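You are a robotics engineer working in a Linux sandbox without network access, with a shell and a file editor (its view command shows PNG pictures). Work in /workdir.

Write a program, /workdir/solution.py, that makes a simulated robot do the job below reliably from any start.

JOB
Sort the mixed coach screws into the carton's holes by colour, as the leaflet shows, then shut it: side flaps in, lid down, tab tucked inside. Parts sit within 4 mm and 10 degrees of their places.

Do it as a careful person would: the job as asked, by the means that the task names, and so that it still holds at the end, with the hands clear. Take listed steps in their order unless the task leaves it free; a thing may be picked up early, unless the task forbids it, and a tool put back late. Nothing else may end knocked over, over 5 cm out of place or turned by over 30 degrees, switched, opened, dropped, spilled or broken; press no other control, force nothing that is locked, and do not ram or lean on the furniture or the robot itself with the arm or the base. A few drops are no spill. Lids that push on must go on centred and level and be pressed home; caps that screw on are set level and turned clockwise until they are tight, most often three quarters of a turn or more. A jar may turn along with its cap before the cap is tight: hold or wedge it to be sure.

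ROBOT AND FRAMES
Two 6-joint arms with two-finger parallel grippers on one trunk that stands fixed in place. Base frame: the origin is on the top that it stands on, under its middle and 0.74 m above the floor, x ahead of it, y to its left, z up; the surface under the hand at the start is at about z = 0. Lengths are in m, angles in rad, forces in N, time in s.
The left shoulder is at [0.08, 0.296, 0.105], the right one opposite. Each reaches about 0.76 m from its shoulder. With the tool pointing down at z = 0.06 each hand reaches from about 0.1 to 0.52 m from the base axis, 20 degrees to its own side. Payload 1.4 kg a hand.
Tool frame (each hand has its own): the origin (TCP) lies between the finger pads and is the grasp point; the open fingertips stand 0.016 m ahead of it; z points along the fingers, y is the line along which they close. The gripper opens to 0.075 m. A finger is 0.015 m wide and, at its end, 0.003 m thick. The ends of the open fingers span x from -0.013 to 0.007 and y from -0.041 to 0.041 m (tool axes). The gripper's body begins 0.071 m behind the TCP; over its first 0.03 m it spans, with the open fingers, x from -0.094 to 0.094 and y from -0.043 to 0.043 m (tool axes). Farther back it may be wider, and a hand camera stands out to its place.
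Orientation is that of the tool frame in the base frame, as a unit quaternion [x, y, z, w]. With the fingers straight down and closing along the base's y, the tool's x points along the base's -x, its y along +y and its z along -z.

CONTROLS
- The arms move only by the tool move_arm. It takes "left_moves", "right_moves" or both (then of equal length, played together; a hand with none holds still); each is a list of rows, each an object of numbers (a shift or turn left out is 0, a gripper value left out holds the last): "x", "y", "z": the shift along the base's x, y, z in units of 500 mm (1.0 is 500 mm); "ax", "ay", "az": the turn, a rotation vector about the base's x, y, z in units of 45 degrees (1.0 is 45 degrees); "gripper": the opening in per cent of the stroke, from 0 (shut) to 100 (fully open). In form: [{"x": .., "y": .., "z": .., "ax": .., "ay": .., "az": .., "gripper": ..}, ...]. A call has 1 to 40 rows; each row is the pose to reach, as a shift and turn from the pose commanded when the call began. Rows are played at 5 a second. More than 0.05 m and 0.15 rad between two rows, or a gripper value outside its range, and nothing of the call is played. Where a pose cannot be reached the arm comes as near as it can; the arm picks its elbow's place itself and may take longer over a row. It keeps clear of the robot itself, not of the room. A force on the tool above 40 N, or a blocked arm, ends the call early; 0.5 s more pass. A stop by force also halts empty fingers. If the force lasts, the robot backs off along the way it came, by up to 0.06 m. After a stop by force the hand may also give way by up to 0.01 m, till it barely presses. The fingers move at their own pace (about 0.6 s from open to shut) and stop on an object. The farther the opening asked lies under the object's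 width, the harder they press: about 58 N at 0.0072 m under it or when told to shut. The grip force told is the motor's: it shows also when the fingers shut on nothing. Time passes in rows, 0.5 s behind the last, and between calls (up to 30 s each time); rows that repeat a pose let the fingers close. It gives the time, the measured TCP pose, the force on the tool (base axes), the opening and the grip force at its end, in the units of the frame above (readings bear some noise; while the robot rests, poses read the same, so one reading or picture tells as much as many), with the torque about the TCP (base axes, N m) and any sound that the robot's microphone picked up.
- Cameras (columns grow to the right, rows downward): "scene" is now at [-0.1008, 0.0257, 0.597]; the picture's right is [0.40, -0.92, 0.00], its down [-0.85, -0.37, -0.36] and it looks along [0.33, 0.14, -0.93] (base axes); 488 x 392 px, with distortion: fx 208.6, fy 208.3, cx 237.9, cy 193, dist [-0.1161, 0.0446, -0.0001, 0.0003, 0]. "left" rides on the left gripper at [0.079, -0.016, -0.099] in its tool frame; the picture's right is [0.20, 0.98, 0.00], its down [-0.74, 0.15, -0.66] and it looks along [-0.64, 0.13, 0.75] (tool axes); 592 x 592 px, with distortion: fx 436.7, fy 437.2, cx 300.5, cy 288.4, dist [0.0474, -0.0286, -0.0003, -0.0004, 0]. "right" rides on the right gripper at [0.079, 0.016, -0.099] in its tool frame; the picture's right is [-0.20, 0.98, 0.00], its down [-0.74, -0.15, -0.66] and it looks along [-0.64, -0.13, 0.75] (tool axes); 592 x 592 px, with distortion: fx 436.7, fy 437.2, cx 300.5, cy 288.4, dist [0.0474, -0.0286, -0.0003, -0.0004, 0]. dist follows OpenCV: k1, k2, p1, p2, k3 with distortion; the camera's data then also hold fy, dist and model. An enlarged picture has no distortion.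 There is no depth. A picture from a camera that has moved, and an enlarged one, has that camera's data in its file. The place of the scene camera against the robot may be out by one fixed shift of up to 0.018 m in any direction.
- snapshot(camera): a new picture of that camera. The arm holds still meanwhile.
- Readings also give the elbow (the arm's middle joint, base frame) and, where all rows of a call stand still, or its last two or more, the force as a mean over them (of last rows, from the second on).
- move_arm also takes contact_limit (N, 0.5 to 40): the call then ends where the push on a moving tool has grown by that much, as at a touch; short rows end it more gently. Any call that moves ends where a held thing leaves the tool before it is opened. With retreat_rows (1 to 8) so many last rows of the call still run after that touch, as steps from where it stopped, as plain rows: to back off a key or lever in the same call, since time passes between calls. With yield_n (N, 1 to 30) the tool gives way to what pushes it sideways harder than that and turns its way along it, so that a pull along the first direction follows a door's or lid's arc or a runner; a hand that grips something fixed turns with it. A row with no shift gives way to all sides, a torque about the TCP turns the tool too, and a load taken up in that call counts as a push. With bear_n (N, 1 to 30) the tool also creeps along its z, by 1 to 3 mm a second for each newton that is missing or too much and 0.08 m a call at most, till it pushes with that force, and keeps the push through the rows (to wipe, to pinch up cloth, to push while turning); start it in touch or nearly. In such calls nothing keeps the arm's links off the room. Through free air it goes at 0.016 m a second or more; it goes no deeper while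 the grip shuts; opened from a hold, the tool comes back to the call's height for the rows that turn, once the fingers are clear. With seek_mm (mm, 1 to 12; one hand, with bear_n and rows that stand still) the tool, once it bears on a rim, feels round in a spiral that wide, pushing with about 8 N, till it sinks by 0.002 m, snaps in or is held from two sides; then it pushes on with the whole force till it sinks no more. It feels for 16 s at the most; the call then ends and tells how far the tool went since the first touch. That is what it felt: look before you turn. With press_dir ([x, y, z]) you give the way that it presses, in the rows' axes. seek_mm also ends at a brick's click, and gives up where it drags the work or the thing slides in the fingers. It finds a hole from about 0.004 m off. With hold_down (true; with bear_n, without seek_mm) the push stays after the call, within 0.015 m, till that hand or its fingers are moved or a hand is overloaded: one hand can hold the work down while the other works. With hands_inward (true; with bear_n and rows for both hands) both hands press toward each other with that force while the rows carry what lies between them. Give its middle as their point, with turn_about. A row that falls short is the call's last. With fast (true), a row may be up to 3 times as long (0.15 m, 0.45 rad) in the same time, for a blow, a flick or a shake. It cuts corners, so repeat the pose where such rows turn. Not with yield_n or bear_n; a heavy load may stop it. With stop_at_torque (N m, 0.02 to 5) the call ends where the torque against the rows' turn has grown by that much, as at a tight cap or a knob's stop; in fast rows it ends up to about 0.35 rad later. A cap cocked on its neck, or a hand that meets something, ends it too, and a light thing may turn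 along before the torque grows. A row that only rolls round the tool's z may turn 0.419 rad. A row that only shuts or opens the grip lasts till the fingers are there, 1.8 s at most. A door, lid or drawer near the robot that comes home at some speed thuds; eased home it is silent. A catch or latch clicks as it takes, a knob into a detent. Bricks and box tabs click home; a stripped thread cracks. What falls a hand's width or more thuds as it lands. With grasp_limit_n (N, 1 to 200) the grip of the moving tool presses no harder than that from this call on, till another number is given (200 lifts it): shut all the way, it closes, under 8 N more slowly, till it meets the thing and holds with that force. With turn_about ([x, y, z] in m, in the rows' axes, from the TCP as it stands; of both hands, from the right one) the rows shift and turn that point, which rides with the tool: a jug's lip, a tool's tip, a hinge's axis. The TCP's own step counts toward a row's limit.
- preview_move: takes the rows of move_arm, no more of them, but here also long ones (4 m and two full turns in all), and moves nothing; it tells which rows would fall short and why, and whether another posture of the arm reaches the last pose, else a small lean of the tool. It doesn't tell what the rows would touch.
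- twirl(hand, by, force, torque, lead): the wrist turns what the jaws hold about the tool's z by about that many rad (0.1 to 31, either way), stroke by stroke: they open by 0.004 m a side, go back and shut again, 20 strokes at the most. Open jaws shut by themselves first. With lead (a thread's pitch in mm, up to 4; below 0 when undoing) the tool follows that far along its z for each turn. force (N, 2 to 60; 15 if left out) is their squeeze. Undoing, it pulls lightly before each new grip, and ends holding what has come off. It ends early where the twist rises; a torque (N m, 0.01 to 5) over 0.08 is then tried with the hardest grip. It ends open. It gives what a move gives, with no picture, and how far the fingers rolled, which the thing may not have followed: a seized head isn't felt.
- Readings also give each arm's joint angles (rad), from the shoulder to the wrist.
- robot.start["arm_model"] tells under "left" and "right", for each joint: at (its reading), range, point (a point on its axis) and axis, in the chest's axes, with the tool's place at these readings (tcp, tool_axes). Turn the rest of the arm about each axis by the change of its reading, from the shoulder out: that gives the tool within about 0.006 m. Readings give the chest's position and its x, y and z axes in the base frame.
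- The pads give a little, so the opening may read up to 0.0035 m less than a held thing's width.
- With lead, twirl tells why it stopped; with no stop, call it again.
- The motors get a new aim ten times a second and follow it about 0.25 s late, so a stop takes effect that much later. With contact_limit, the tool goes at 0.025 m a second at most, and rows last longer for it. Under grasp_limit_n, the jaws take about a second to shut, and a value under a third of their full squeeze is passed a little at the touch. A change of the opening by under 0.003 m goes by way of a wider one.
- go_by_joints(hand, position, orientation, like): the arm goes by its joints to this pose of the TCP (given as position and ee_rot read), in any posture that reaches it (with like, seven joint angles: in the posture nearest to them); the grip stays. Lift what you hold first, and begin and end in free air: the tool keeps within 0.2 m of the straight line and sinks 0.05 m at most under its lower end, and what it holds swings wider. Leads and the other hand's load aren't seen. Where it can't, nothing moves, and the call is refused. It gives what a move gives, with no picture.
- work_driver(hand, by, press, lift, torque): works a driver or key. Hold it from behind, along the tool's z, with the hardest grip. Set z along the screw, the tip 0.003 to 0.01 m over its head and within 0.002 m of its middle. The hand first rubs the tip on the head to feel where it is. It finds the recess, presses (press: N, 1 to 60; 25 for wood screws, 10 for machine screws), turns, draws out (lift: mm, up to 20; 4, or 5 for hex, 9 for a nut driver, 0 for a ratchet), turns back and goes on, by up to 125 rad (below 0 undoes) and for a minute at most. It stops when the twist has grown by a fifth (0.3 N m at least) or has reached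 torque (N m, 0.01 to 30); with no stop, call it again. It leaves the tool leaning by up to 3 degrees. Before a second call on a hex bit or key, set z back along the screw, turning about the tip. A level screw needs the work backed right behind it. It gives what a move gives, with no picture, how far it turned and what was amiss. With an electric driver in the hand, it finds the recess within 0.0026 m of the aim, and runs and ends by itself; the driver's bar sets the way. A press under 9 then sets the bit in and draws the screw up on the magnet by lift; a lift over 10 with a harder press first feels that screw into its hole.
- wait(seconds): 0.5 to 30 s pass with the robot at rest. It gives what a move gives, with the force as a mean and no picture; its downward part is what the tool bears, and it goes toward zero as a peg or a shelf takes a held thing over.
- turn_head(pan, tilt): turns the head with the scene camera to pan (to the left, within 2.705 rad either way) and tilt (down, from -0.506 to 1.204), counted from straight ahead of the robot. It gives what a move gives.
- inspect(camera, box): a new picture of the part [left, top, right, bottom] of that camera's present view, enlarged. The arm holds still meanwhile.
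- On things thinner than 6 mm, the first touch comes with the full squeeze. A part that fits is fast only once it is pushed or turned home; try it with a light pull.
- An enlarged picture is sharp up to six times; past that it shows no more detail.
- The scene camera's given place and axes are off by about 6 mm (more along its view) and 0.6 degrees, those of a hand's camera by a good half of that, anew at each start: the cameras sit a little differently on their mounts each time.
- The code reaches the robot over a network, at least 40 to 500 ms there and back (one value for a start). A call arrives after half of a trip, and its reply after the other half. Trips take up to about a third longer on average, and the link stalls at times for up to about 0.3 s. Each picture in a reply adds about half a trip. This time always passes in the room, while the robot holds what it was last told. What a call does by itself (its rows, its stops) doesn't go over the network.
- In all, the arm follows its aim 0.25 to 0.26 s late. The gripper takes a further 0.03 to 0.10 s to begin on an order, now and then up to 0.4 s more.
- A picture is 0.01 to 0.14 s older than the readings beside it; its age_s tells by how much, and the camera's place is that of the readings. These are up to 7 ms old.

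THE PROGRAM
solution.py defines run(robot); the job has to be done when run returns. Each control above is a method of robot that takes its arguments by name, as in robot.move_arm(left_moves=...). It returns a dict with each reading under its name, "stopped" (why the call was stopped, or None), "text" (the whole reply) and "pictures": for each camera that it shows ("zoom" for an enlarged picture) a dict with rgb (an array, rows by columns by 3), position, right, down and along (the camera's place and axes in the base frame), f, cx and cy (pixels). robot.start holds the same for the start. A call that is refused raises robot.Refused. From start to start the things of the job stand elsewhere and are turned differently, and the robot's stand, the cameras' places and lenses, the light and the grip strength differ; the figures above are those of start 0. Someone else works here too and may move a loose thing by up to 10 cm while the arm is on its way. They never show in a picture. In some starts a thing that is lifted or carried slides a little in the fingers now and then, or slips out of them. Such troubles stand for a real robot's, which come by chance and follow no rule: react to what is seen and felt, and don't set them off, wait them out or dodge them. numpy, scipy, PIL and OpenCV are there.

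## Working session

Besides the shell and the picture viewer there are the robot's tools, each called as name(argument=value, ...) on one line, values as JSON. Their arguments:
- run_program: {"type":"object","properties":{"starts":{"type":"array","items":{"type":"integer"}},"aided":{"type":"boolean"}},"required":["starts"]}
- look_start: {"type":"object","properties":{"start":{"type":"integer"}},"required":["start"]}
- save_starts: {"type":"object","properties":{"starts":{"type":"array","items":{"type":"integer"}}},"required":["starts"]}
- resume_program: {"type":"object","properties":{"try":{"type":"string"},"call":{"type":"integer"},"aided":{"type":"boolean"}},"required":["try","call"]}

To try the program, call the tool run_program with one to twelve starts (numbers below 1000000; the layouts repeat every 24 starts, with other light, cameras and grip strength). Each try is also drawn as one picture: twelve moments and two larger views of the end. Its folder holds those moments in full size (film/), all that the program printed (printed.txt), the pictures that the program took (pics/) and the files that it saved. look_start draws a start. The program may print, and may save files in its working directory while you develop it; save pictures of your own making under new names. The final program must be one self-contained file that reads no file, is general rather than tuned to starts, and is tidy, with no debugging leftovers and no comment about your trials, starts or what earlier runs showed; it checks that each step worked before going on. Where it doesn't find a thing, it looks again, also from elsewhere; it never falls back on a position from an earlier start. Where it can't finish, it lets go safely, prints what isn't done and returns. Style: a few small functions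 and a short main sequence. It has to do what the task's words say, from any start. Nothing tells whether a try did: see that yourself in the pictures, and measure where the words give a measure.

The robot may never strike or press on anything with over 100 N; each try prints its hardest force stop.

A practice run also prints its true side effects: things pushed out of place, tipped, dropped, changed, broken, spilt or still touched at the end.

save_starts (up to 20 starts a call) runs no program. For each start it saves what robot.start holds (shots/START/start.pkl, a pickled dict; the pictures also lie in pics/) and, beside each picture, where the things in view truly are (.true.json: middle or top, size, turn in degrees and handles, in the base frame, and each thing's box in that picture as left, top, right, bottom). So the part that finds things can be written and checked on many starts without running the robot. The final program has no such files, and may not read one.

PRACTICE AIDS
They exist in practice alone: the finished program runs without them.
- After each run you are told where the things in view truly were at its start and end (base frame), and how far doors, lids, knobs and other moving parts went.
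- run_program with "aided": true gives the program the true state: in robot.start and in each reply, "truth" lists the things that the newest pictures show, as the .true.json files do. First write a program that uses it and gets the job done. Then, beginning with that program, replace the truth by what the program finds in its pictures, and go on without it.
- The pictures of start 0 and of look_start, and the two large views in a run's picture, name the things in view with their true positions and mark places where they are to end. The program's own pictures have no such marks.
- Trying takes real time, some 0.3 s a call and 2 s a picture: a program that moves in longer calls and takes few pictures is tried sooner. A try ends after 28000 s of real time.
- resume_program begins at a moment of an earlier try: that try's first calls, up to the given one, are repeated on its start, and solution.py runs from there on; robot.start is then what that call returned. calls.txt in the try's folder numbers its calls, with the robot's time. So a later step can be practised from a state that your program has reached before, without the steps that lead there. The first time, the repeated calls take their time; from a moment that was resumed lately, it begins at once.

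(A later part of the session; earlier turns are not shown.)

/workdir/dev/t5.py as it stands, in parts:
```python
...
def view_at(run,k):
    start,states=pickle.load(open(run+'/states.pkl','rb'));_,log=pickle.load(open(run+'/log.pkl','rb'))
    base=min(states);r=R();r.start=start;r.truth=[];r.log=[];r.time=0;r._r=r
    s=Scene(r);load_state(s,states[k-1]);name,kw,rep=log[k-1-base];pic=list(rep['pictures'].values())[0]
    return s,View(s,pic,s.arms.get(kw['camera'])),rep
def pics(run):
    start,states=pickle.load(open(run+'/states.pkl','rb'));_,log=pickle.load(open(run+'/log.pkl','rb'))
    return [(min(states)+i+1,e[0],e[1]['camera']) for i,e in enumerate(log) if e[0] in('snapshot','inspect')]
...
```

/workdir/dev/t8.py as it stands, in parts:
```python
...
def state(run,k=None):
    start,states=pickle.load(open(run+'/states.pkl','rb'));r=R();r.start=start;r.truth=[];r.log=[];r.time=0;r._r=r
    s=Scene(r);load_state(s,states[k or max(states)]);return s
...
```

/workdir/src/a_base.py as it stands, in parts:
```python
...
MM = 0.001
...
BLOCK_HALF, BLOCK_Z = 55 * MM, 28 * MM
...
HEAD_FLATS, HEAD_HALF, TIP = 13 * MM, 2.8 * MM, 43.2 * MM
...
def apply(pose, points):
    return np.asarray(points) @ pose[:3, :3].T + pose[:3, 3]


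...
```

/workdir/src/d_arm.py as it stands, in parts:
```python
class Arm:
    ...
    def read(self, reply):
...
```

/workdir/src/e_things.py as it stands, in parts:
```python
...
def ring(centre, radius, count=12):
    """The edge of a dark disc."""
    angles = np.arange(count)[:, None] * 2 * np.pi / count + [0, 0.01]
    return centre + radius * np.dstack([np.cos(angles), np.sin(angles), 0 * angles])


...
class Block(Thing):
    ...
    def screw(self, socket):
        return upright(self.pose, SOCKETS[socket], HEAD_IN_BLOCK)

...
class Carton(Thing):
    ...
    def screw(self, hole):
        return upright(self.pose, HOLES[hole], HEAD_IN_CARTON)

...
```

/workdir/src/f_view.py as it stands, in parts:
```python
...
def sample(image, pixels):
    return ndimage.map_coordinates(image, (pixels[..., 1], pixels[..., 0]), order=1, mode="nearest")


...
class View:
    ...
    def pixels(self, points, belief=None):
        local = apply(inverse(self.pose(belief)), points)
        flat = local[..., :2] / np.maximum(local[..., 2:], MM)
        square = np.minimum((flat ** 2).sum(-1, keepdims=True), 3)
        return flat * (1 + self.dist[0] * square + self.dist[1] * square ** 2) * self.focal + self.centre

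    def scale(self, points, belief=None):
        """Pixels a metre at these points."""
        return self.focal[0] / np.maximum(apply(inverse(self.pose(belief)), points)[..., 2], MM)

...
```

```bash
cd /workdir && cat src/h_sort.py src/i_shut.py src/z_main.py; cat dev/dbg.py dev/from.py dev/t8.py
```

```text
# ---------------------------------------------------------------- sorting

def in_hand(lean):
    """The pose in the tool frame of an upright screw taken with this lean."""
    return frame(GRIP_POINT, attitude(0, lean).T @ attitude(0))


def ease(arm, poses, obstacles, gap, held=None, wanted=5 * MM):
    """How well an arm reaches these poses: 1 at best, under 0 if it does not or would touch something."""
    worst, joints = 1, None
    for pose in poses:
        joints = arm.solve(pose, joints)
        worst = min(worst, (arm.chain.margin(joints) - 0.03) / 0.15)
        if worst < 0:
            break
        worst = min(worst, arm.room(joints, obstacles, gap, held) / wanted)
    return worst


def best_grip(arm, screw, held, obstacles, gap):
    """Of the six ways to hold a standing screw by its flats, the best: its ease and the tool's pose."""
    ways = []
    for turn in np.arange(6) * 60 * DEG:
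        tool = screw @ frame(turn=(0, 0, turn)) @ inverse(held)
        score = ease(arm, [raised(tool, height * MM) for height in (35, 2, 15)], obstacles, gap)
        ways.append((score - 0.1 * abs(arm.solve(tool)[5]) if score > 0 else score, tool))
    return max(ways, key=lambda way: way[0])


def plan(scene, colour, arms):
    """Choose a screw of this colour, its hole, the arm and its lean."""
    carton, choices = scene.carton, []
    holes = [hole for hole, name in enumerate(HOLE_COLOURS) if name == colour and hole not in carton.screws]
    for arm, lean in itertools.product(arms, (8, 15, 22, 29, 36, 43)):
        obstacles, held = scene.obstacles(arm, resting=True), in_hand(lean)
        picks = [(best_grip(arm, block.screw(socket), held, obstacles, PICK_GAP)[0], block, socket)
                 for block in scene.blocks for socket, name in block.screws.items()
                 if name == colour and scene.nearest_arm(block) is arm]
        if picks:
            pick_ease, block, socket = max(picks, key=lambda pick: pick[0])
            for hole in holes:
                place_ease, _ = best_grip(arm, carton.screw(hole), held, obstacles, RELEASE_GAP)
                near = HOLES[hole][0] * (1 if arm.side == "right" else -1)
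                score = min(pick_ease, place_ease)
                choices.append((score > 0, score + 30 * near - abs(lean - 22) / 100, arm, lean, block, socket, hole))
    return max(choices, key=lambda choice: choice[:2], default=(False,))


def above(arm, pose, least=30 * MM, most=65 * MM):
    """The pose straight above this one, as high as the arm comfortably goes."""
    heights = np.arange(most, least, -5 * MM)
    fits = (height for height in heights if arm.chain.margin(arm.solve(raised(pose, height))) > 0.04)
    return raised(pose, next(fits, least))


def viewpoint(arm, thing, heading, lean=20, wanted=20 * MM):
    """A tool pose, turned about as asked, from which the hand's camera has the thing in view."""
    target, obstacles = apply(thing.pose, (0, 0, thing.level)), arm.scene.obstacles(arm)
    for swing, tip, distance in itertools.product((0, 25, -25, 50, -50, 80, -80), (0, 12, -12, 24), (0.21, 0.24, 0.27)):
        sight = apply(arm.mount, np.array([0, -0.35, 0.94]) * distance)
        pose = tool_at(target, attitude(heading + swing, lean + tip), sight)
        if ease(arm, [pose], obstacles, PICK_GAP, arm.held, wanted) >= 0.99:
            return pose
    raise Trouble(f"the {arm.side} hand gets no view of the {thing.name}")


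def heading_of(tool):
    """The heading and the lean of a tool pose."""
    return np.arctan2(-tool[0, 1], tool[1, 1]) / DEG, np.arcsin(-tool[2, 0]) / DEG


def check(arm, thing, **search):
    """Look at a thing with the hand's camera; it must be about where it was."""
    view = arm.scene.look(arm)
    if not view.locate(thing, **search):
        raise Trouble(f"the {thing.name} is not where it was")
    return view


def calibrate(arm):
    """Learn the errors of an arm's readings by looking at the carton from two sides."""
    carton = arm.scene.carton
    away = carton.pose[:2, 3] - arm.chain.points[0, :2]
    for swing in (-25, 25):
        arm.travel(viewpoint(arm, carton, np.arctan2(away[1], away[0]) / DEG + swing, wanted=35 * MM))
        check(arm, carton, reach=45 * MM)


def pick(arm, block, socket, lean):
    """Take a screw out of its block."""
    scene, held = arm.scene, in_hand(lean)

    def grip_pose():
        score, tool = best_grip(arm, block.screw(socket), held, scene.obstacles(arm), PICK_GAP)
        if score < 0:
            raise Trouble("the screw is out of reach")
        return tool

    arm.grip(PICK_GAP)
    arm.travel(viewpoint(arm, block, *heading_of(grip_pose())))
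    check(arm, block)
    place = inverse(block.pose) @ grip_pose()
    arm.travel(raised(block.pose @ place, 25 * MM))
    check(arm, block, reach=8 * MM, turn=2.5 * DEG)
    if arm.go(block.pose @ place, step=5 * MM, contact_limit=15):
        raise Trouble("the fingers met something above the screw")
    arm.settle(block.pose @ place)
    held[[0, 2], 3] = apply(inverse(arm.pose), block.screw(socket)[:3, 3])[[0, 2]]
    arm.grip(0)
    scene.note("gripped", arm.gap, held[:3, 3] / MM)
    if not HEAD_FLATS - 2 * MM < arm.gap < HEAD_FLATS + 0.5 * MM:
        raise Trouble("the fingers did not get the screw by its flats")
    arm.held = held
    colour = block.screws.pop(socket)
    arm.go(above(arm, arm.pose), step=8 * MM)
    return colour


def place(arm, hole, colour):
    """Put the held screw into its hole."""
    scene, carton = arm.scene, arm.scene.carton

    def grip_pose():
        score, tool = best_grip(arm, carton.screw(hole), arm.held, scene.obstacles(arm), RELEASE_GAP)
        if score < 0:
            raise Trouble("the hole is out of reach")
        return tool

    arm.travel(viewpoint(arm, carton, *heading_of(grip_pose())))
    check(arm, carton)
    seat = inverse(carton.pose) @ grip_pose()
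    arm.travel(above(arm, carton.pose @ seat))
    for shift in ((0, 0), (0, 0), (2.5, 0), (-2.5, 0), (0, 2.5), (0, -2.5), (5, 0), (-5, 0)):
        aim = seat @ frame(np.array([*shift, 0]) * MM)
        arm.go(raised(carton.pose @ aim, 31 * MM))
        check(arm, carton, reach=8 * MM, turn=2.5 * DEG)
        arm.settle(raised(carton.pose @ aim, 29 * MM))
        scene.note("over hole", hole)
        arm.go(raised(carton.pose @ aim, 15 * MM), step=3 * MM)
        scene.note("probe", arm.force, difference(carton.pose @ seat, arm.pose)[:3] / MM)
        if difference(carton.pose @ seat, arm.pose)[2] < 21 * MM:
            break
    else:
        raise Trouble("the screw does not go into its hole")
    arm.go(raised(arm.pose, -difference(carton.pose @ seat, arm.pose)[2]), step=4 * MM)
    scene.note("seated", arm.force, difference(carton.pose @ seat, arm.pose)[:3] / MM)
    arm.grip(RELEASE_GAP)
    arm.held, carton.screws[hole] = None, colour
    scene.belief.drift(carton.name, (1 * MM, 1 * MM, 0.5 * DEG))
    arm.go(above(arm, arm.pose))


def sort(scene):
    for arm in reversed(scene.arms.values()):
        scene.rest()
        calibrate(arm)
    last = arm
    for colour in HOLE_COLOURS:
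        arms = list(scene.arms.values())
        choice = plan(scene, colour, [last]) if last else (False,)
        if not choice[0]:
            choice = plan(scene, colour, arms)
        if not choice[0]:
            raise Trouble(f"no {colour} screw can be brought to its hole")
        _, score, arm, lean, block, socket, hole = choice
        scene.note("plan", colour, arm.side, lean, block.name, socket, hole, score)
        if last and last is not arm:
            last.rest()
        place(arm, hole, pick(arm, block, socket, lean))
        last = arm
    last.rest()


# ---------------------------------------------------------------- shutting

def touching(arm, part, angle, spot, turn, finger):
    """The tool pose in which a finger touches a card at this angle, with its tip over a spot (mm) of the card.

    `finger` is where that finger stands along the tool's y; 0 means both, shut.
    """
    carton, balls = arm.scene.carton, hand_balls(2 * abs(finger), arm.side)
    card = carton.pose @ hinge(part, {**carton.angles, part: angle})
    tool = tool_at(apply(card, np.array([*spot, 0]) * MM), turn, FINGERTIP + (0, finger, 0))
    balls = placed(inverse(card) @ tool, balls[(balls[:, 1] * finger >= 0) & (balls[:, 2] > -50 * MM)])
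    half = np.array(CARDS[part]) * (MM, MM / 2)
    aside = np.linalg.norm(np.maximum(np.abs(balls[:, :2] - (0, half[1])) - half, 0), axis=1)
    over = aside < balls[:, 3]
    return frame(card[:3, 2] * (np.sqrt(balls[over, 3] ** 2 - aside[over] ** 2) - balls[over, 2]).max()) @ tool


def sweep(arm, part, end, *way):
    """The poses that bring a finger behind an open card and push it along its arc."""
    start = OPEN[part] + 8 / CARDS[part][1] / DEG
    poses = [touching(arm, part, angle, *way) for angle in np.linspace(start, end, 12)]
    return [poses[0] @ frame((0, 0, -30 * MM))] + poses


def slant(arm, part, spot, turn, finger):
    """The angle at which a finger meets an open card."""
    card = arm.scene.carton.pose @ hinge(part, OPEN)
    tip = apply(inverse(card) @ touching(arm, part, OPEN[part], spot, turn, finger), FINGERTIP + (0, finger, 0)) / MM
    return np.arctan2(tip[2] - 2.5, CARDS[part][1] - tip[1]) / DEG


def lengthwise(arm, swing, lean, roll=0):
    """The tool's rotation that looks along the carton from this arm's end of it."""
    return attitude(yaw_of(arm.scene.carton.pose) / DEG + (0 if arm.side == "left" else 180) + swing, lean, roll)


def easiest(scene, ways, avoided=()):
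    """The first of some ways (arm, gap, poses) that is easy to go, or else the easiest one.

    Its poses come back in the carton's frame. Of the carton, only the boxes in `avoided` are in the way.
    """
    carton, best = scene.carton, (0, None)
    for arm, gap, poses in ways:
        boxes, balls = scene.obstacles(arm, without=carton, resting=True)
        score = ease(arm, poses, ([*boxes, *avoided], balls), gap, wanted=8 * MM)
        if score > best[0]:
            best = score, (arm, gap, [inverse(carton.pose) @ pose for pose in poses])
        if score > 0.9:
            break
    scene.note("way", "", best[0], best[1] and (best[1][0].side, heading_of(best[1][2][2])))
    if best[1] is None:
        raise Trouble("no hand gets at the carton to shut it")
    return best[1]


def flap_ways(scene, part):
    carton = scene.carton
    for arm in sorted(scene.arms.values(), key=lambda arm: arm.side != part):
        ways = []
        for swing, lean, roll, x, finger in itertools.product(
                range(-180, 180, 30), (-10, 0, 15, 30, 45), (0, -15, 15), (0, -20, 20), (0, -0.035, 0.035)):
            way = (x, 24), lengthwise(arm, swing, lean, roll), finger
            ways.append((slant(arm, part, *way), abs(x) / 10 + abs(roll) / 5, way))
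        for angle, _, way in sorted(ways, key=lambda way: max(way[0], 30) + way[1]):
            if angle < 58 and arm.chain.margin(arm.solve(touching(arm, part, 12, *way))) > 0.03:
                yield arm, 2 * abs(way[2]), sweep(arm, part, 12, *way)


def lid_ways(scene):
    """Along the lid's arc until it meets the flaps, then straight down, which drags the carton least."""
    for roll, swing, x, lean, side in itertools.product(
            (0, 12, -12), (0, 20, -20, 40, -40), (0, -25, 25), (20, 32, 8, 44), ("right", "left")):
        arm = scene.arms[side]
        poses = sweep(arm, "lid", 60, (x, 78), lengthwise(arm, swing, lean, roll), 0)
        yield arm, 0, poses + [raised(poses[-1], -depth * MM) for depth in (22, 58)]


def tuck_ways(scene):
    """The open hand astride the lid's front half: one finger holds the lid down, the other pushes the tab in."""
    for x, lean, side in itertools.product((15, 35, 0, -20), (30, 38, 45), ("right", "left")):
        arm, way = scene.arms[side], 1 if side == "right" else -1
        place, turn = scene.carton.pose, lengthwise(arm, way * 15, lean)
        yield arm, 74.5 * MM, [tool_at(apply(place, np.array([way * x, (front + rear) / 2, z]) * MM), turn, FINGER_CORNER)
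                             for front, rear, z in TUCK]


def approach(arm, gap, poses):
    """Look at the carton with the hand's camera and go to the first of some poses in its frame."""
    scene = arm.scene
    scene.rest(but=arm)
    arm.grip(gap)
    arm.travel(viewpoint(arm, scene.carton, heading_of(scene.carton.pose @ poses[0])[0]))
    check(arm, scene.carton)
    arm.travel(scene.carton.pose @ poses[0])
    return [scene.carton.pose @ pose for pose in poses]


def fold_flap(scene, part):
    """Fold a flap in and hold it down until its crease has given."""
    arm, gap, poses = easiest(scene, flap_ways(scene, part), scene.carton.boxes(scene.carton.pose, without=part))
    poses = approach(arm, gap, poses)
    arm.go(*poses[1:], step=8 * MM)
    arm.press(raised(poses[-1], -8.5 * MM), step=1.5 * MM)
    scene.robot.wait(seconds=5)
    scene.note("a", part)
    arm.go(arm.pose @ frame((0, 0, -50 * MM)), step=8 * MM)
    scene.carton.flaps[part] = 35
    scene.note("a", part)


def fold_lid(scene):
    """Bring the lid down over the flaps, slowly where they resist, and crease it so that it stays ajar."""
    arm, gap, poses = easiest(scene, lid_ways(scene))
    *arc, past_flaps, low = approach(arm, gap, poses)
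    arm.go(*arc[1:], step=8 * MM)
    scene.note("a", "lid top")
    arm.press(past_flaps, step=0.28 * MM)
    scene.note("a", "past flaps")
    arm.press(low, step=2 * MM)
    scene.robot.wait(seconds=5)
    scene.note("a", "low")
    arm.go(raised(low, 60 * MM), step=6 * MM)
    scene.carton.expect_lid(40)
    scene.carton.flaps.update(left=0, right=0)
    scene.note("a", "lid")


def tuck(scene):
    """Push the tab behind the front wall and press the lid home."""
    arm, gap, poses = easiest(scene, tuck_ways(scene))
    approach(arm, gap, poses)
    check(arm, scene.carton, reach=8 * MM, turn=2.5 * DEG)
    for (front, rear, z), pose in zip(TUCK[1:], poses[1:]):
        move = arm.press if z < 65 else arm.go
        move(scene.carton.pose @ pose, step=(2.5 if z < 100 else 6) * MM, gap=(rear - front) * MM / np.cos(15 * DEG))
        scene.note("a", front, rear, z, apply(inverse(scene.carton.pose) @ arm.pose, FINGER_CORNER) / MM, arm.force)


def find_lid(scene):
    """Measure with the scene camera how far the lid stands open, and where the carton is now."""
    carton = scene.carton
    scene.rest()
    x, y, yaw = scene.belief[carton.name]
    view = scene.zoom(np.array([x, y, 0.06]), 120 * MM)

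    def score(angle):
        carton.expect_lid(angle)
        return view.search(carton, (x, y), 30 * MM, yaw + np.arange(-10, 11, 2.5) * DEG)[0]

    carton.expect_lid(max((0, *range(AJAR + 2, 56, 3)), key=score))
    if not view.locate(carton):
        raise Trouble("the lid is not to be seen")
    scene.note("a", "lid seen", carton.angles["lid"])


def shut(scene):
    for part in ("left", "right"):
        fold_flap(scene, part)
    fold_lid(scene)
    for _ in range(4):
        find_lid(scene)
        if scene.carton.angles["lid"] < 5:
            return
        tuck(scene)


def stand_up(scene):
    """Draw both hands back and up, away from the things, and find their cameras' places."""
    paths = {}
    for side, arm in scene.arms.items():
        drawn_back = np.r_[arm.joints[0], -0.5, arm.joints[2:]]
        paths[arm] = arm.glide(arm.joints, drawn_back) + arm.glide(drawn_back, REST[side])
    scene.play(paths, STROKE)
    for arm in scene.arms.values():
        scene.look(arm).fingertips()


def run(robot):
    scene = Scene(robot)
    stand_up(scene)
    scene.survey()
    sort(scene)
    shut(scene)


# ======== development harness (not part of the final program)
import pickle, time, traceback, os
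np.set_printoptions(precision=2, suppress=True, linewidth=200)
SCENE, STATES, BASE = [], {}, [0]
_scene_init = Scene.__init__
def _scene_init2(s, r): _scene_init(s, r); SCENE[:] = [s]
Scene.__init__ = _scene_init2
def dump_state(s):
    return dict(belief=(dict(s.belief.slots), s.belief.mean.copy(), s.belief.cov.copy()), things=[t.name for t in s.things],
                screws={t.name: dict(t.screws) for t in [s.carton] + s.blocks}, angles=dict(s.carton.angles),
                arms={k: (a.joints.copy(), a.gap, None if a.held is None else a.held.copy(), a.force) for k, a in s.arms.items()},
                overview=OVER[0])
OVER = [None]
def load_state(s, st):
    s.belief.slots, s.belief.mean, s.belief.cov = dict(st['belief'][0]), st['belief'][1].copy(), st['belief'][2].copy()
    allt = {t.name: t for t in [s.carton, s.leaflet] + s.blocks}
    s.things = [allt[n] for n in st['things']]
    for n, v in st['screws'].items(): allt[n].screws = dict(v)
    s.carton.flaps = {k: st['angles'][k] for k in ('left', 'right')}
    if 'lid' not in s.belief.slots: s.carton.expect_lid(st['angles']['lid'])
    for k, v in st['arms'].items(): a = s.arms[k]; a.joints, a.gap, a.held, a.force = v
    if st['overview'] is not None: OVER[0] = st['overview']; s.overview = View(s, st['overview'])
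class Recorder:
    def __init__(s, robot):
        s._r = robot; s.start = robot.start; s.Refused = robot.Refused; s.log = []; s.truth = robot.start.get('truth', []); s.time = 0
    def __getattr__(s, name):
        def call(**kw):
            if SCENE: STATES[BASE[0] + len(s.log)] = dump_state(SCENE[0])
            r = getattr(s._r, name)(**kw)
            if name == 'snapshot' and kw['camera'] == 'scene': OVER[0] = r['pictures']['scene']
            s.log.append((name, kw, r)); s.truth = r.get('truth', s.truth); s.time = r.get('time', s.time)
            if r.get('stopped'): NOTE.write('   STOP %s\n' % r['stopped'])
            for l in r['text'].split('\n'):
                if 'sound' in l.lower() or 'heard' in l.lower(): NOTE.write('   TEXT %s\n' % l[:300])
            return r
        return call
NOTE = open('notes.txt', 'w')
def _fmt(w):
    if isinstance(w, (float, np.floating)): return '%.3g' % w
    if isinstance(w, (list, tuple)): return '[' + ' '.join(map(_fmt, w)) + ']'
    return str(w)
def _true_carton(s):
    t = [t for t in s.robot.truth if t['name'] == 'coach screw carton']
    return on_table(*t[0]['centre'][:2], t[0]['yaw'] * DEG) if t else None
def _now(t):
    if 'now' in t: return t['now']
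    for v in t.values():
        if isinstance(v, dict) and 'now' in v: return v['now']
def _note(s, *words):
    extra = ''
    if words[0] == 'locate':
        p = s.belief[words[2]] if words[2] in s.belief.slots else None
        ts = [t for t in s.robot.truth if t['name'] in ('coach screw carton', 'screw block') and np.linalg.norm(p[:2] - t['centre'][:2]) < .05]
        if ts: extra = ' prior err %s %.1f' % ((p[:2] - ts[0]['centre'][:2]) / MM, p[2] / DEG - ts[0]['yaw'])
    if words[0] in ('over hole', 'seated', 'plan', 'truth') and _true_carton(s) is not None:
        C = inverse(_true_carton(s))
        for t in s.robot.truth:
            if t['name'].endswith('coach screw'):
                p = apply(C, t['centre']) / MM
                if abs(p[0]) < 90 and abs(p[1]) < 60: extra += ' %s%s t%s y%.0f' % (t['name'][0], p.round().astype(int), t['tilt'], (t['yaw'] - yaw_of(inverse(C)) / DEG + 30) % 60 - 30)
    if words[0] == 'a':
        for t in s.robot.truth:
            if t['name'] == 'coach screw carton': extra += ' C%s %s' % (np.round(np.array(t['centre'][:2]) * 1000).astype(int), t['yaw']) + (' tilt %s' % t['tilt'] if t.get('tilt') else '')
        for key, word in (('L', 'left coach'), ('R', 'right coach'), ('lid', 'carton lid'), ('tab', 'carton tab')):
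            for t in s.robot.truth:
                if word in t['name']: extra += ' %s %s' % (key, _now(t))
    NOTE.write('#%d t%.0f %s%s\n' % (s.robot._r.i if isinstance(getattr(s.robot._r, '__dict__', {}).get('i'), int) else BASE[0] + len(s.robot.log), s.robot.time, ' '.join(map(_fmt, words)), extra)); NOTE.flush()
Scene.note = _note
_run = run
def run(robot):
    rec = Recorder(robot); t0 = time.time()
    try: _run(rec)
    except Exception: traceback.print_exc(file=NOTE); print(traceback.format_exc()[-300:])
    NOTE.write('real %.0f s cpu %.0f\n' % (time.time() - t0, time.process_time())); NOTE.flush()
    pickle.dump((rec.start, rec.log), open('log.pkl', 'wb'))
    STATES[BASE[0] + len(rec.log)] = dump_state(SCENE[0]); pickle.dump((rec.start, STATES), open('states.pkl', 'wb'))


# ======== start from a saved state of an earlier try: FROM = (rundir, call), experiment(s)
def _run(rec):
    start, states = pickle.load(open('/workdir/' + FROM[0] + '/states.pkl', 'rb'))
    now = rec.start; rec.start = start; BASE[0] = FROM[1]
    s = Scene(rec); load_state(s, states[FROM[1]])
    if 'left_position' in now:
        for a in s.arms.values(): a.read(now)
    experiment(s)
exec(open('dev/t5.py').read().split("if __name__")[0])
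def state(run,k=None):
    start,states=pickle.load(open(run+'/states.pkl','rb'));r=R();r.start=start;r.truth=[];r.log=[];r.time=0;r._r=r
    s=Scene(r);load_state(s,states[k or max(states)]);return s
def overlay(run,k,name=None,scale=1.5):
    s,v,_=view_at(run,k);s2=state(run,k)
    im=cv2.resize((v.rgb*(0.6+0.4*v.free[...,None])).astype(np.uint8)[...,::-1],None,fx=scale,fy=scale,interpolation=cv2.INTER_CUBIC)
    for sc,col in((s,(0,0,255)),(s2,(0,255,0))):
        for th in sc.things:
            if name and th.name!=name:continue
            b=sc.belief;eye=v.pose(b)[:3,3];P=apply(th.pose@th.carrier(b),th.edges(apply(inverse(th.pose),eye))[:,0]);P=P[~hidden(eye,P,sc.boxes())]
            for p in v.pixels(P,b):cv2.circle(im,(int((p[0]+.5)*scale),int((p[1]+.5)*scale)),1,col,-1)
    return im
```

```bash
cd /workdir && cat dev/t5.py dev/t2.py dev/t7.py dev/ed.py dev/build.sh; ls runs | tr '\n' ' '; df -h . | tail -1; du -sh runs
```

```text
# rectify the lid from logged pictures
import sys,pickle,glob
import numpy as np
exec(''.join(open(f).read() for f in sorted(glob.glob('src/*.py')))+open('dev/dbg.py').read().replace("open('notes.txt', 'w')","sys.stdout"))
class R:pass
def view_at(run,k):
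    start,states=pickle.load(open(run+'/states.pkl','rb'));_,log=pickle.load(open(run+'/log.pkl','rb'))
    base=min(states);r=R();r.start=start;r.truth=[];r.log=[];r.time=0;r._r=r
    s=Scene(r);load_state(s,states[k-1]);name,kw,rep=log[k-1-base];pic=list(rep['pictures'].values())[0]
    return s,View(s,pic,s.arms.get(kw['camera'])),rep
def pics(run):
    start,states=pickle.load(open(run+'/states.pkl','rb'));_,log=pickle.load(open(run+'/log.pkl','rb'))
    return [(min(states)+i+1,e[0],e[1]['camera']) for i,e in enumerate(log) if e[0] in('snapshot','inspect')]
if __name__=='__main__':
    run='runs/029_start1';print(pics(run));out=[]
    for k,_,_ in pics(run)[:3]:
        s,v,_=view_at(run,k)
        g=np.dstack(np.meshgrid(np.arange(-90,90,.25),np.arange(55,-55,-.25),[58.5]))*MM
        px=v.pixels(apply(s.carton.pose,g));im=np.dstack([sample(v.rgb[...,c],px) for c in (2,1,0)]).astype(np.uint8).copy()
        for x in range(-80,81,10):
            for y in range(-50,51,10):cv2.circle(im,((x+90)*4,(55-y)*4),1,(0,255,0),-1)
        out.append(im)
    cv2.imwrite('dev/v2.png',np.vstack(out[1:]))
# offline planning check on all layouts (truth from shots; left block from logs where hidden)
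import sys,pickle,time,glob,json
import numpy as np
np.set_printoptions(precision=3,suppress=True,linewidth=170)
exec(''.join(open(f).read() for f in sorted(glob.glob('src/*.py'))))
class R: pass
def layout(n):
    T=[]
    for f in glob.glob(f'shots/{n}/pics/*.true.json'):
        for t in json.load(open(f))['things']:
            if not any(u['name']==t['name'] and u['centre']==t['centre'] for u in T):T.append(t)
    r=R();r.start=pickle.load(open(f'shots/{n}/start.pkl','rb'));s=Scene(r);bl=list(s.blocks)
    for t in T:
        p=np.r_[t['centre'][:2],t.get('yaw',0)*DEG]
        if t['name']=='coach screw carton':th=s.carton
        elif t['name']=='screw block':th=bl.pop(0);th.screws={0:'yellow',3:'yellow',1:'black',2:'zinc'}
        elif t['name']=='leaflet':th=s.leaflet;p[:2]=apply(on_table(*p),(0,-0.096,0))[:2]
        else:continue
        s.belief.reset(th.name,p,UNKNOWN_PLACE);s.things.append(th)
    for b in bl:s.blocks.remove(b)
    for b in s.blocks:
        b.screws={}
        for k in range(4):
            c=b.screw(k)[:2,3]
            for t in T:
                if t['name'].endswith('coach screw') and np.linalg.norm(c-t['centre'][:2])<.01:b.screws[k]=t['name'].split()[0]
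    for b in s.blocks:
        rest=['black','yellow','zinc','yellow']
        for c in b.screws.values():rest.remove(c)
        for k in range(4):
            if k not in b.screws:b.screws[k]=rest.pop()
    for a in s.arms.values():s.belief.mean[s.belief.slots[a.side][:6]]=np.random.default_rng(n+len(a.side)).normal(size=6)*1.3*DEG
    for a in s.arms.values():put(a,REST[a.side])
    return s
def put(a,q):a.joints=q.copy()
if __name__=='__main__':
  for n in map(int,sys.argv[1:]):
    s=layout(n);t0=time.time();out=[];last=None
    for colour in HOLE_COLOURS:
        ch=plan(s,colour,[last]) if last else (False,)
        if not ch[0]:ch=plan(s,colour,list(s.arms.values()))
        if not ch[0]:out.append('FAIL '+colour);continue
        _,sc,arm,lean,block,socket,hole=ch;ob=s.obstacles(arm)
        a,ta=best_grip(arm,block.screw(socket),in_hand(lean),ob,PICK_GAP);b,tb=best_grip(arm,s.carton.screw(hole),in_hand(lean),ob,RELEASE_GAP)
        v=''
        try:va=viewpoint(arm,block,*heading_of(ta));v+='%d'%round(heading_of(va)[0]-heading_of(ta)[0])
        except Trouble:v+='X'
        arm.held=in_hand(lean)
        try:vb=viewpoint(arm,s.carton,*heading_of(tb));v+='/%d'%round(heading_of(vb)[0]-heading_of(tb)[0])
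        except Trouble:v+='/X'
        arm.held=None
        out.append('%s%d:%d %.1f %s'%(arm.side[0],hole,lean,min(a,b),v if v!='0/0' else ''));last=arm
        s.carton.screws[hole]=block.screws.pop(socket)
    print(n,len(s.blocks),'%.0fs'%(time.time()-t0),' | '.join(out))
import sys; sys.argv,args=sys.argv[:1],sys.argv[1:]
exec(open('dev/t2.py').read().split("if __name__")[0])
def desc(s,w,gen,touched):
    t0=time.time();N=[0];sc=[0]
    def count(g):
        for x in g:N[0]+=1;yield x
    s.note=lambda *a:sc.__setitem__(0,a[2])
    try:arm,gap,P=easiest(s,count(gen),touched)
    except Trouble:return '%s FAIL'%w
    h,l=heading_of(P[2]);
    try:v='%d'%round((heading_of(viewpoint(arm,s.carton,heading_of(s.carton.pose@P[0])[0]))[0]-heading_of(s.carton.pose@P[0])[0]+180)%360-180)
    except Trouble:v='X'
    return '%s %s%.1f n%d h%d l%d v%s %.0fs'%(w,arm.side[0],sc[0],N[0],round(h),round(l),v,time.time()-t0)
for n in map(int,args):
    s=layout(n);c=s.carton;c.screws=dict(enumerate(HOLE_COLOURS));out=[]
    for b in s.blocks:b.screws={}
    for part in ('left','right'):
        if 0:out.append(desc(s,part,flap_ways(s,part),c.boxes(c.pose,part)))
        c.flaps[part]=35
    out.append(desc(s,'lid',lid_ways(s),()));c.expect_lid(38);c.flaps.update(left=0,right=0)
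    s.belief.mean[s.belief.slots['carton'][:2]]-=c.pose[:2,1]*.008
    out.append(desc(s,'tuck',tuck_ways(s),()))
    print(n,(c.pose[:2,3]*1000).round(),' | '.join(out),flush=True)
def sub(f,a,b,n=1):
    f=f if '/' in f else '/workdir/src/'+next(x for x in sorted(__import__('os').listdir('/workdir/src')) if x.startswith(f))
    s=open(f).read(); assert a in s,(f,a); open(f,'w').write(s.replace(a,b,n))
#!/bin/bash
cd /workdir
cat src/*.py "$@" > solution.py
python3 -c "import ast,sys;ast.parse(open('solution.py').read())"
002_start1 004_start15 005_start15 006_start11 007_start11 008_start11 009_start11 010_start0 010_start15 011_start0 011_start15 011_start16 012_start1 013_start1 014_start1 015_start1 016_start2 016_start3 016_start7 017_start1 018_start1 019_start1 020_start1 021_start1 022_start1 023_start1 024_start1 025_start1 026_start1 027_start1 028_start1 029_start1 030_start1 031_start1 032_start1 033_start1 034_start0 034_start2 034_start3 034_start4 034_start5 034_start6 035_start2 /dev/vda        252G  2.6G   79G   4% /
1.2G	runs
```

```bash
cd /workdir && cat dev/t9.py; python3 -c "
import pickle
st,log=pickle.load(open('runs/034_start4/log.pkl','rb'))
for t in log[3][2]['truth']: print(t)
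print(log[40][0], log[40][2]['text'][:1500])
"; cat runs/034_start4/notes.txt | head -40
```

```text
exec(open('dev/t8.py').read())
import re
o=pickle.load(open('runs/035_start2/prev.pkl','rb'));s=state('runs/035_start2');D=[]
for side,gap,q,d,t in o:
    a=s.arms[side];b=a.balls(q,gap*MM);m=re.findall(r'short by ([\d.]+) m',t);last='row 4' in t
    H=np.vstack([np.zeros((12,4)),hand_balls(round(gap*MM,3),side)])
    M=cdist(b[12:,:3],b[:5,:3])-b[12:,3:]-b[:5,3];i,j=np.unravel_index(M.argmin(),M.shape)
    foot=clearance(b[1:],SURROUNDINGS[3:5]);dp=[clearance(b[k:k+1],SURROUNDINGS[1:3]) for k in range(1,len(b))]
    D.append(dict(side=side,gap=gap,q=q,self=M.min(),ball=H[12+i],j=j,foot=foot,pole=min(dp),pb=H[1+np.argmin(dp)],pz=b[1+np.argmin(dp)],fail=last,short=float(m[-1]) if m else 0,b=b,t=t))
if __name__=='__main__':
  for key in ('self','foot','pole'):
    X=[x for x in D if min(x['self'],x['foot'],x['pole'])==x[key]]
    print(key,[(lo,sum(x['fail'] for x in X if lo<=x[key]*1000<lo+5),sum(1 for x in X if lo<=x[key]*1000<lo+5)) for lo in range(-15,35,5)])
    for x in sorted([x for x in X if x['fail']],key=lambda x:-x[key])[:14]:print('  ',x['side'],x['gap'],'%.0f'%(x[key]*1000),x['short'],(x['pb' if key=='pole' else 'ball']*1000).round(),x['j'],x['q'],(x['pz']*1000).round() if key=='pole' else '')
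{'name': 'coach screw carton', 'centre': [0.183, 0.137, 0.028], 'size': [0.15, 0.09, 0.056], 'yaw': -88.0, 'tilt': 0, 'foot_top_z': [0.0, 0.056]}
{'name': 'yellow coach screw', 'centre': [0.249, 0.397, 0.029], 'size': [0.013, 0.015, 0.046], 'yaw': -104.0, 'tilt': 0, 'foot_top_z': [0.006, 0.052]}
{'name': 'yellow coach screw', 'centre': [0.21, -0.168, 0.029], 'size': [0.013, 0.015, 0.046], 'yaw': -64.0, 'tilt': 0, 'foot_top_z': [0.006, 0.052]}
{'name': 'yellow coach screw', 'centre': [0.233, -0.101, 0.029], 'size': [0.013, 0.015, 0.046], 'yaw': -64.0, 'tilt': 0, 'foot_top_z': [0.006, 0.052]}
{'name': 'black coach screw', 'centre': [0.255, -0.146, 0.029], 'size': [0.013, 0.015, 0.046], 'yaw': -64.0, 'tilt': 0, 'foot_top_z': [0.006, 0.052]}
{'name': 'zinc coach screw', 'centre': [0.261, 0.446, 0.029], 'size': [0.013, 0.015, 0.046], 'yaw': -104.0, 'tilt': 0, 'foot_top_z': [0.006, 0.052]}
{'name': 'zinc coach screw', 'centre': [0.188, -0.123, 0.029], 'size': [0.013, 0.015, 0.046], 'yaw': -64.0, 'tilt': 0, 'foot_top_z': [0.006, 0.052]}
{'name': 'leaflet', 'centre': [0.43, 0.351, 0.133], 'size': [0.42, 0.193, 0.265], 'yaw': -87.0, 'tilt': 0, 'foot_top_z': [0.0, 0.265]}
{'name': 'coach screw carton tab', 'centre': [0.279, 0.141, 0.132], 'moves': 'turns', 'axis': [-0.04, 1.0, 0.0], 'pivot': [0.282, 0.141, 0.125], 'now': 36.0, 'shut_open': [5.0, 100.0]}
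{'name': 'left coach screw carton flap', 'centre': [0.179, 0.223, 0.069], 'moves': 'turns', 'axis': [-1.0, -0.04, 0.0], 'pivot': [0.18, 0.212, 0.057], 'now': 132.0, 'shut_open': [0.0, 200.0]}
{'name': 'screw block', 'centre': [0.231, 0.427, 0.014], 'size': [0.11, 0.11, 0.028], 'yaw': -104.0, 'tilt': 0, 'foot_top_z': [0.0, 0.028]}
{'name': 'coach screw carton lid', 'centre': [0.255, 0.14, 0.092], 'moves': 'turns', 'axis': [-0.04, 1.0, 0.0], 'pivot': [0.228, 0.139, 0.058], 'now': 128.0, 'shut_open': [0.0, 200.0]}
{'name': 'screw block', 'centre': [0.221, -0.134, 0.014], 'size': [0.11, 0.11, 0.028], 'yaw': -64.0, 'tilt': 0, 'foot_top_z': [0.0, 0.028]}
move_arm time: 78.9
left_position: [0.1946, 0.1856, 0.118]
left_ee_rot: [-0.041, 0.982, -0.014, 0.184]
left_ft_force: [-0.2, 0.1, -0.1]
left_mean force: [-0.25, 0.32, -0.35]
left_ft_torque: [0.0, 0.0, 0.01]
left_finger_gap: 0.028
left_finger_force: 0.0
left_joint angles: [0.756, -0.527, 0.0, 2.232, 1.154, 1.813, 0.805]
left_elbow: [-0.0207, 0.3777, 0.3341]
right_position: [0.3262, -0.2995, 0.382]
right_ee_rot: [-0.002, 0.734, -0.003, 0.68]
right_ft_force: [-0.6, 0.3, -0.1]
right_mean force: [0.05, 0.29, -0.15]
right_ft_torque: [-0.01, 0.02, -0.05]
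right_finger_gap: 0.0749
right_finger_force: 0.1
right_joint angles: [0.014, -0.799, 0.0, 1.95, 0.497, 1.587, -0.005]
right_elbow: [-0.112, -0.3026, 0.291]
left joints allow a turn about the tool's z of: [3.316, -1.222]
chest position: [0.0002, 0.0002, 0.1051]
chest axes: [[1.0, 0.0, 0.0], [0.0, 1.0, 0.0], [0.0, 0.0, 1.0]]
head pan, tilt: [0.302, 1.052]
#2 t4 tips left 0.896 [ 1.86 -1.27 -2.08]
#3 t4 tips right 27.7 [ 4.35  1.44 20.14]
#6 t5 locate scene camera carton 216 1 0.147  prior err [-5.   9.5] 3.0
#7 t5 locate scene camera first block 163 0.776 0.289  prior err [-4.5  7.5] -5.0
#7 t5 locate scene camera first block 163 0.776 0 MOVED prior err [-4.5  7.5] -5.0
#8 t5 colours [107.46  74.56  61.44] [[210.55 213.05 213.04] [198.2  155.07  57.39] [180.   140.13  50.94] [35.73 33.59 31.01]]
#9 t5 locate scene camera second block 198 0.985 0.295  prior err [-13.   17.5] 5.0
#10 t5 colours [77.45 53.57 40.19] [[112.2   83.43  27.89] [127.85 127.78 125.51] [21.22 19.4  18.29] [131.85  97.67  33.65]]
#11 t5 locate scene camera leaflet 0 0 0.114 
#11 t5 locate scene camera leaflet 0 0 0 MOVED
#12 t5 locate scene camera leaflet 59 0.738 0.184 
#12 t5 locate scene camera leaflet 59 0.738 0 MOVED
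#14 t25 locate right carton 143 0.973 3.41  prior err [-13.21  10.88] 0.7
#16 t28 locate right carton 193 1 0.533  prior err [-1.68 -1.43] 0.4
#19 t38 locate left carton 200 0.976 1.55  prior err [-0.24  0.22] 0.5
#21 t42 locate left carton 216 1 0.502  prior err [-1.62 -0.05] 0.7
#21 t42 plan yellow left 22 second block 3 0 2.45
#24 t50 locate left second block 104 0.929 2.19  prior err [-1.48  0.55] 0.8
#26 t52 locate left second block 68 1 1.08  prior err [-4.41  3.92] 0.8
#28 t56 gripped 0.0119 [-2.49  0.    6.26]
#31 t64 locate left carton 199 0.995 3.28e-19  prior err [-2.16  1.88] 0.6
#34 t67 locate left carton 163 0.982 0.755  prior err [-2.1   1.81] 0.6
#36 t70 over hole 0 y[-51  21  57] t0 y0
#37 t71 probe [-0.3  0.1  0.3] [-0.44  0.49 15.34]
#38 t73 seated [0.4 0.1 0.2] [-0.66  0.37 -0.47] y[-51  20  28] t0 y0
#40 t76 plan yellow left 22 second block 0 1 2.42 y[-51  20  27] t0 y0
#43 t82 locate left second block 105 0.929 1.05e-20  prior err [-3.38  3.74] 0.8
#45 t84 locate left second block 121 0.896 0.545  prior err [-3.52  3.81] 0.8
#50 t90 gripped 0.012 [-2.43  0.    6.11]
#53 t97 locate left carton 191 1 2.65e-20  prior err [-2.01  1.43] 0.6
#56 t101 locate left carton 133 0.978 0.541  prior err [-1.83  1.77] 0.6
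#57 t102 over hole 1 y[-50 -19  56] t2 y0 y[-51  20  27] t0 y0
#58 t104 probe [ 0.9 -0.5  0.2] [ 0.   -0.1  15.48]
#59 t106 seated [-0.3  0.3  1.6] [0.46 0.46 0.21] y[-52 -19  27] t2 y0 y[-51  20  27] t0 y0
#61 t108 plan yellow right 22 first block 2 2 0.464 y[-51 -20  27] t0 y0 y[-51  20  27] t0 y0
#65 t119 locate right first block 95 0.856 1.59  prior err [-0.55  1.5 ] 0.6
#67 t122 locate right first block 111 0.874 0.656  prior err [5.52 1.95] 1.0
#73 t129 gripped 0.0121 [-2.84  0.    5.46]
#76 t134 locate right carton 157 0.987 0.578  prior err [3.02 3.64] 1.1
#79 t138 locate right carton 116 1 0.962  prior err [2.5  3.67] 1.1
```

```bash
cd /workdir && grep -h tips runs/034_*/notes.txt runs/017*/notes.txt; python3 - <<'E'
exec(open('dev/t8.py').read())
out=[]
for n in (0,2,3,4,5,6):
    for k in (2,3):
        s,v,_=view_at(f'runs/034_start{n}',k);out.append(cv2.resize(v.rgb.astype(np.uint8)[...,::-1],(296,296),interpolation=cv2.INTER_AREA))
cv2.imwrite('dev/v.png',np.vstack([np.hstack(out[i:i+4]) for i in (0,4,8)]))
E
```

```text
#2 t4 tips left 1.81 [-1.36 -4.38 -2.61]
#3 t4 tips right 1.22 [-0.89 -2.41 -3.24]
#2 t4 tips left 0.503 [-0.01 -1.12  1.3 ]
#3 t4 tips right 1.88 [-4.36 -3.03 -3.25]
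#2 t4 tips left 1.6 [-1.98 -2.51  4.35]
#3 t4 tips right 2.88 [-2.61  2.95  8.04]
#2 t4 tips left 0.896 [ 1.86 -1.27 -2.08]
#3 t4 tips right 27.7 [ 4.35  1.44 20.14]
#2 t4 tips left 1.71 [ 0.52 -1.15 -4.39]
#3 t4 tips right 1.21 [1.25 3.44 0.41]
#2 t4 tips left 1.59 [-1.36 -3.19  4.13]
#3 t4 tips right 14 [ 6.55 -1.41 17.76]
#2 t4 tips left 2.21 [2.18 3.17 6.48]
#3 t4 tips right 0.887 [-2.38  1.02  0.34]
```

View /workdir/dev/v.png

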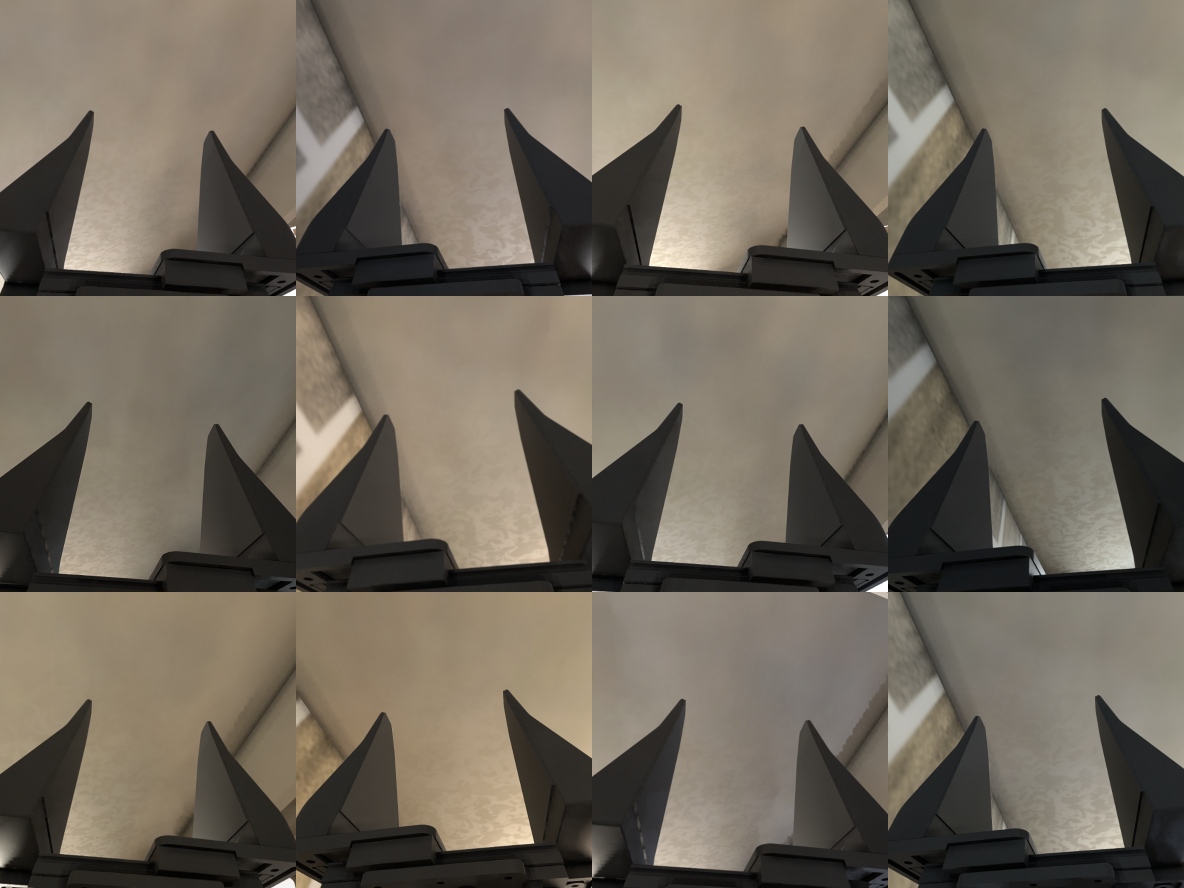

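```bash
cd /workdir && cat > dev/t10.py <<'E'
# colour features of screw heads against the truth
import sys;args=sys.argv[1:]
exec(open('dev/t8.py').read())
F={}
for run in args:
    start,log=pickle.load(open(run+'/log.pkl','rb'));P=pics(run)
    T=[t for e in log[:30] for t in e[2].get('truth',[]) if t['name'].endswith('coach screw')]
    for k,kind,cam in P:
        if kind!='inspect' or k>14:continue
        s,v,rep=view_at(run,k);s2=state(run,14);v.scene=s2
        for b in s2.blocks:
            c=v.pixels(apply(b.pose,(0,0,BLOCK_Z)));sz=np.array(v.rgb.shape[1::-1])
            if np.abs(c-sz/2).max()>60 or abs(v.scale(apply(b.pose,(0,0,BLOCK_Z)))*0.075/(sz[1]/2)-1)>.12:continue
            smp=lambda p:np.stack([sample(v.rgb[...,c],v.pixels(p)) for c in range(3)],-1)
            wood=np.median(smp(apply(b.pose,ring((0,0,BLOCK_Z),45*MM,24)[:,0])),0)
            for so in range(4):
                t=[t for t in T if np.linalg.norm(b.screw(so)[:2,3]-t['centre'][:2])<.02]
                D=np.concatenate([ring((0,0,-HEAD_HALF),r*MM,n)[:,0] for r,n in((1.5,6),(3.5,12),(5.5,18))])
                x=smp(apply(b.screw(so),D));r,g,bl=x.T
                y=(g-bl)/(g+10);red=(r-g)/(r+10)
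                print(run[5:],k,t[0]['name'][:6] if t else '?','yel',np.percentile(y,(15,50,85)),'red',np.percentile(red,(15,50,85)),'br',np.percentile(g,(15,50,85))/wood[0],'wood %.2f %.2f'%((wood[1]-wood[2])/(wood[1]+10),(wood[0]-wood[1])/(wood[0]+10)))
E
python3 dev/t10.py runs/034_start* 2>&1 | sort -k3,3 | cut -c1-150
```

```text
034_start2 8 black  yel [0.07 0.09 0.11] red [0.06 0.07 0.1 ] br [0.25 0.35 0.36] wood 0.17 0.26
034_start2 8 yellow yel [0.51 0.6  0.61] red [0.17 0.22 0.22] br [1.33 1.53 1.61] wood 0.17 0.26
034_start2 8 yellow yel [0.52 0.6  0.61] red [0.18 0.23 0.23] br [1.28 1.4  1.55] wood 0.17 0.26
034_start2 8 zinc c yel [0.02 0.03 0.03] red [0.   0.01 0.02] br [1.89 2.06 2.08] wood 0.17 0.26
```

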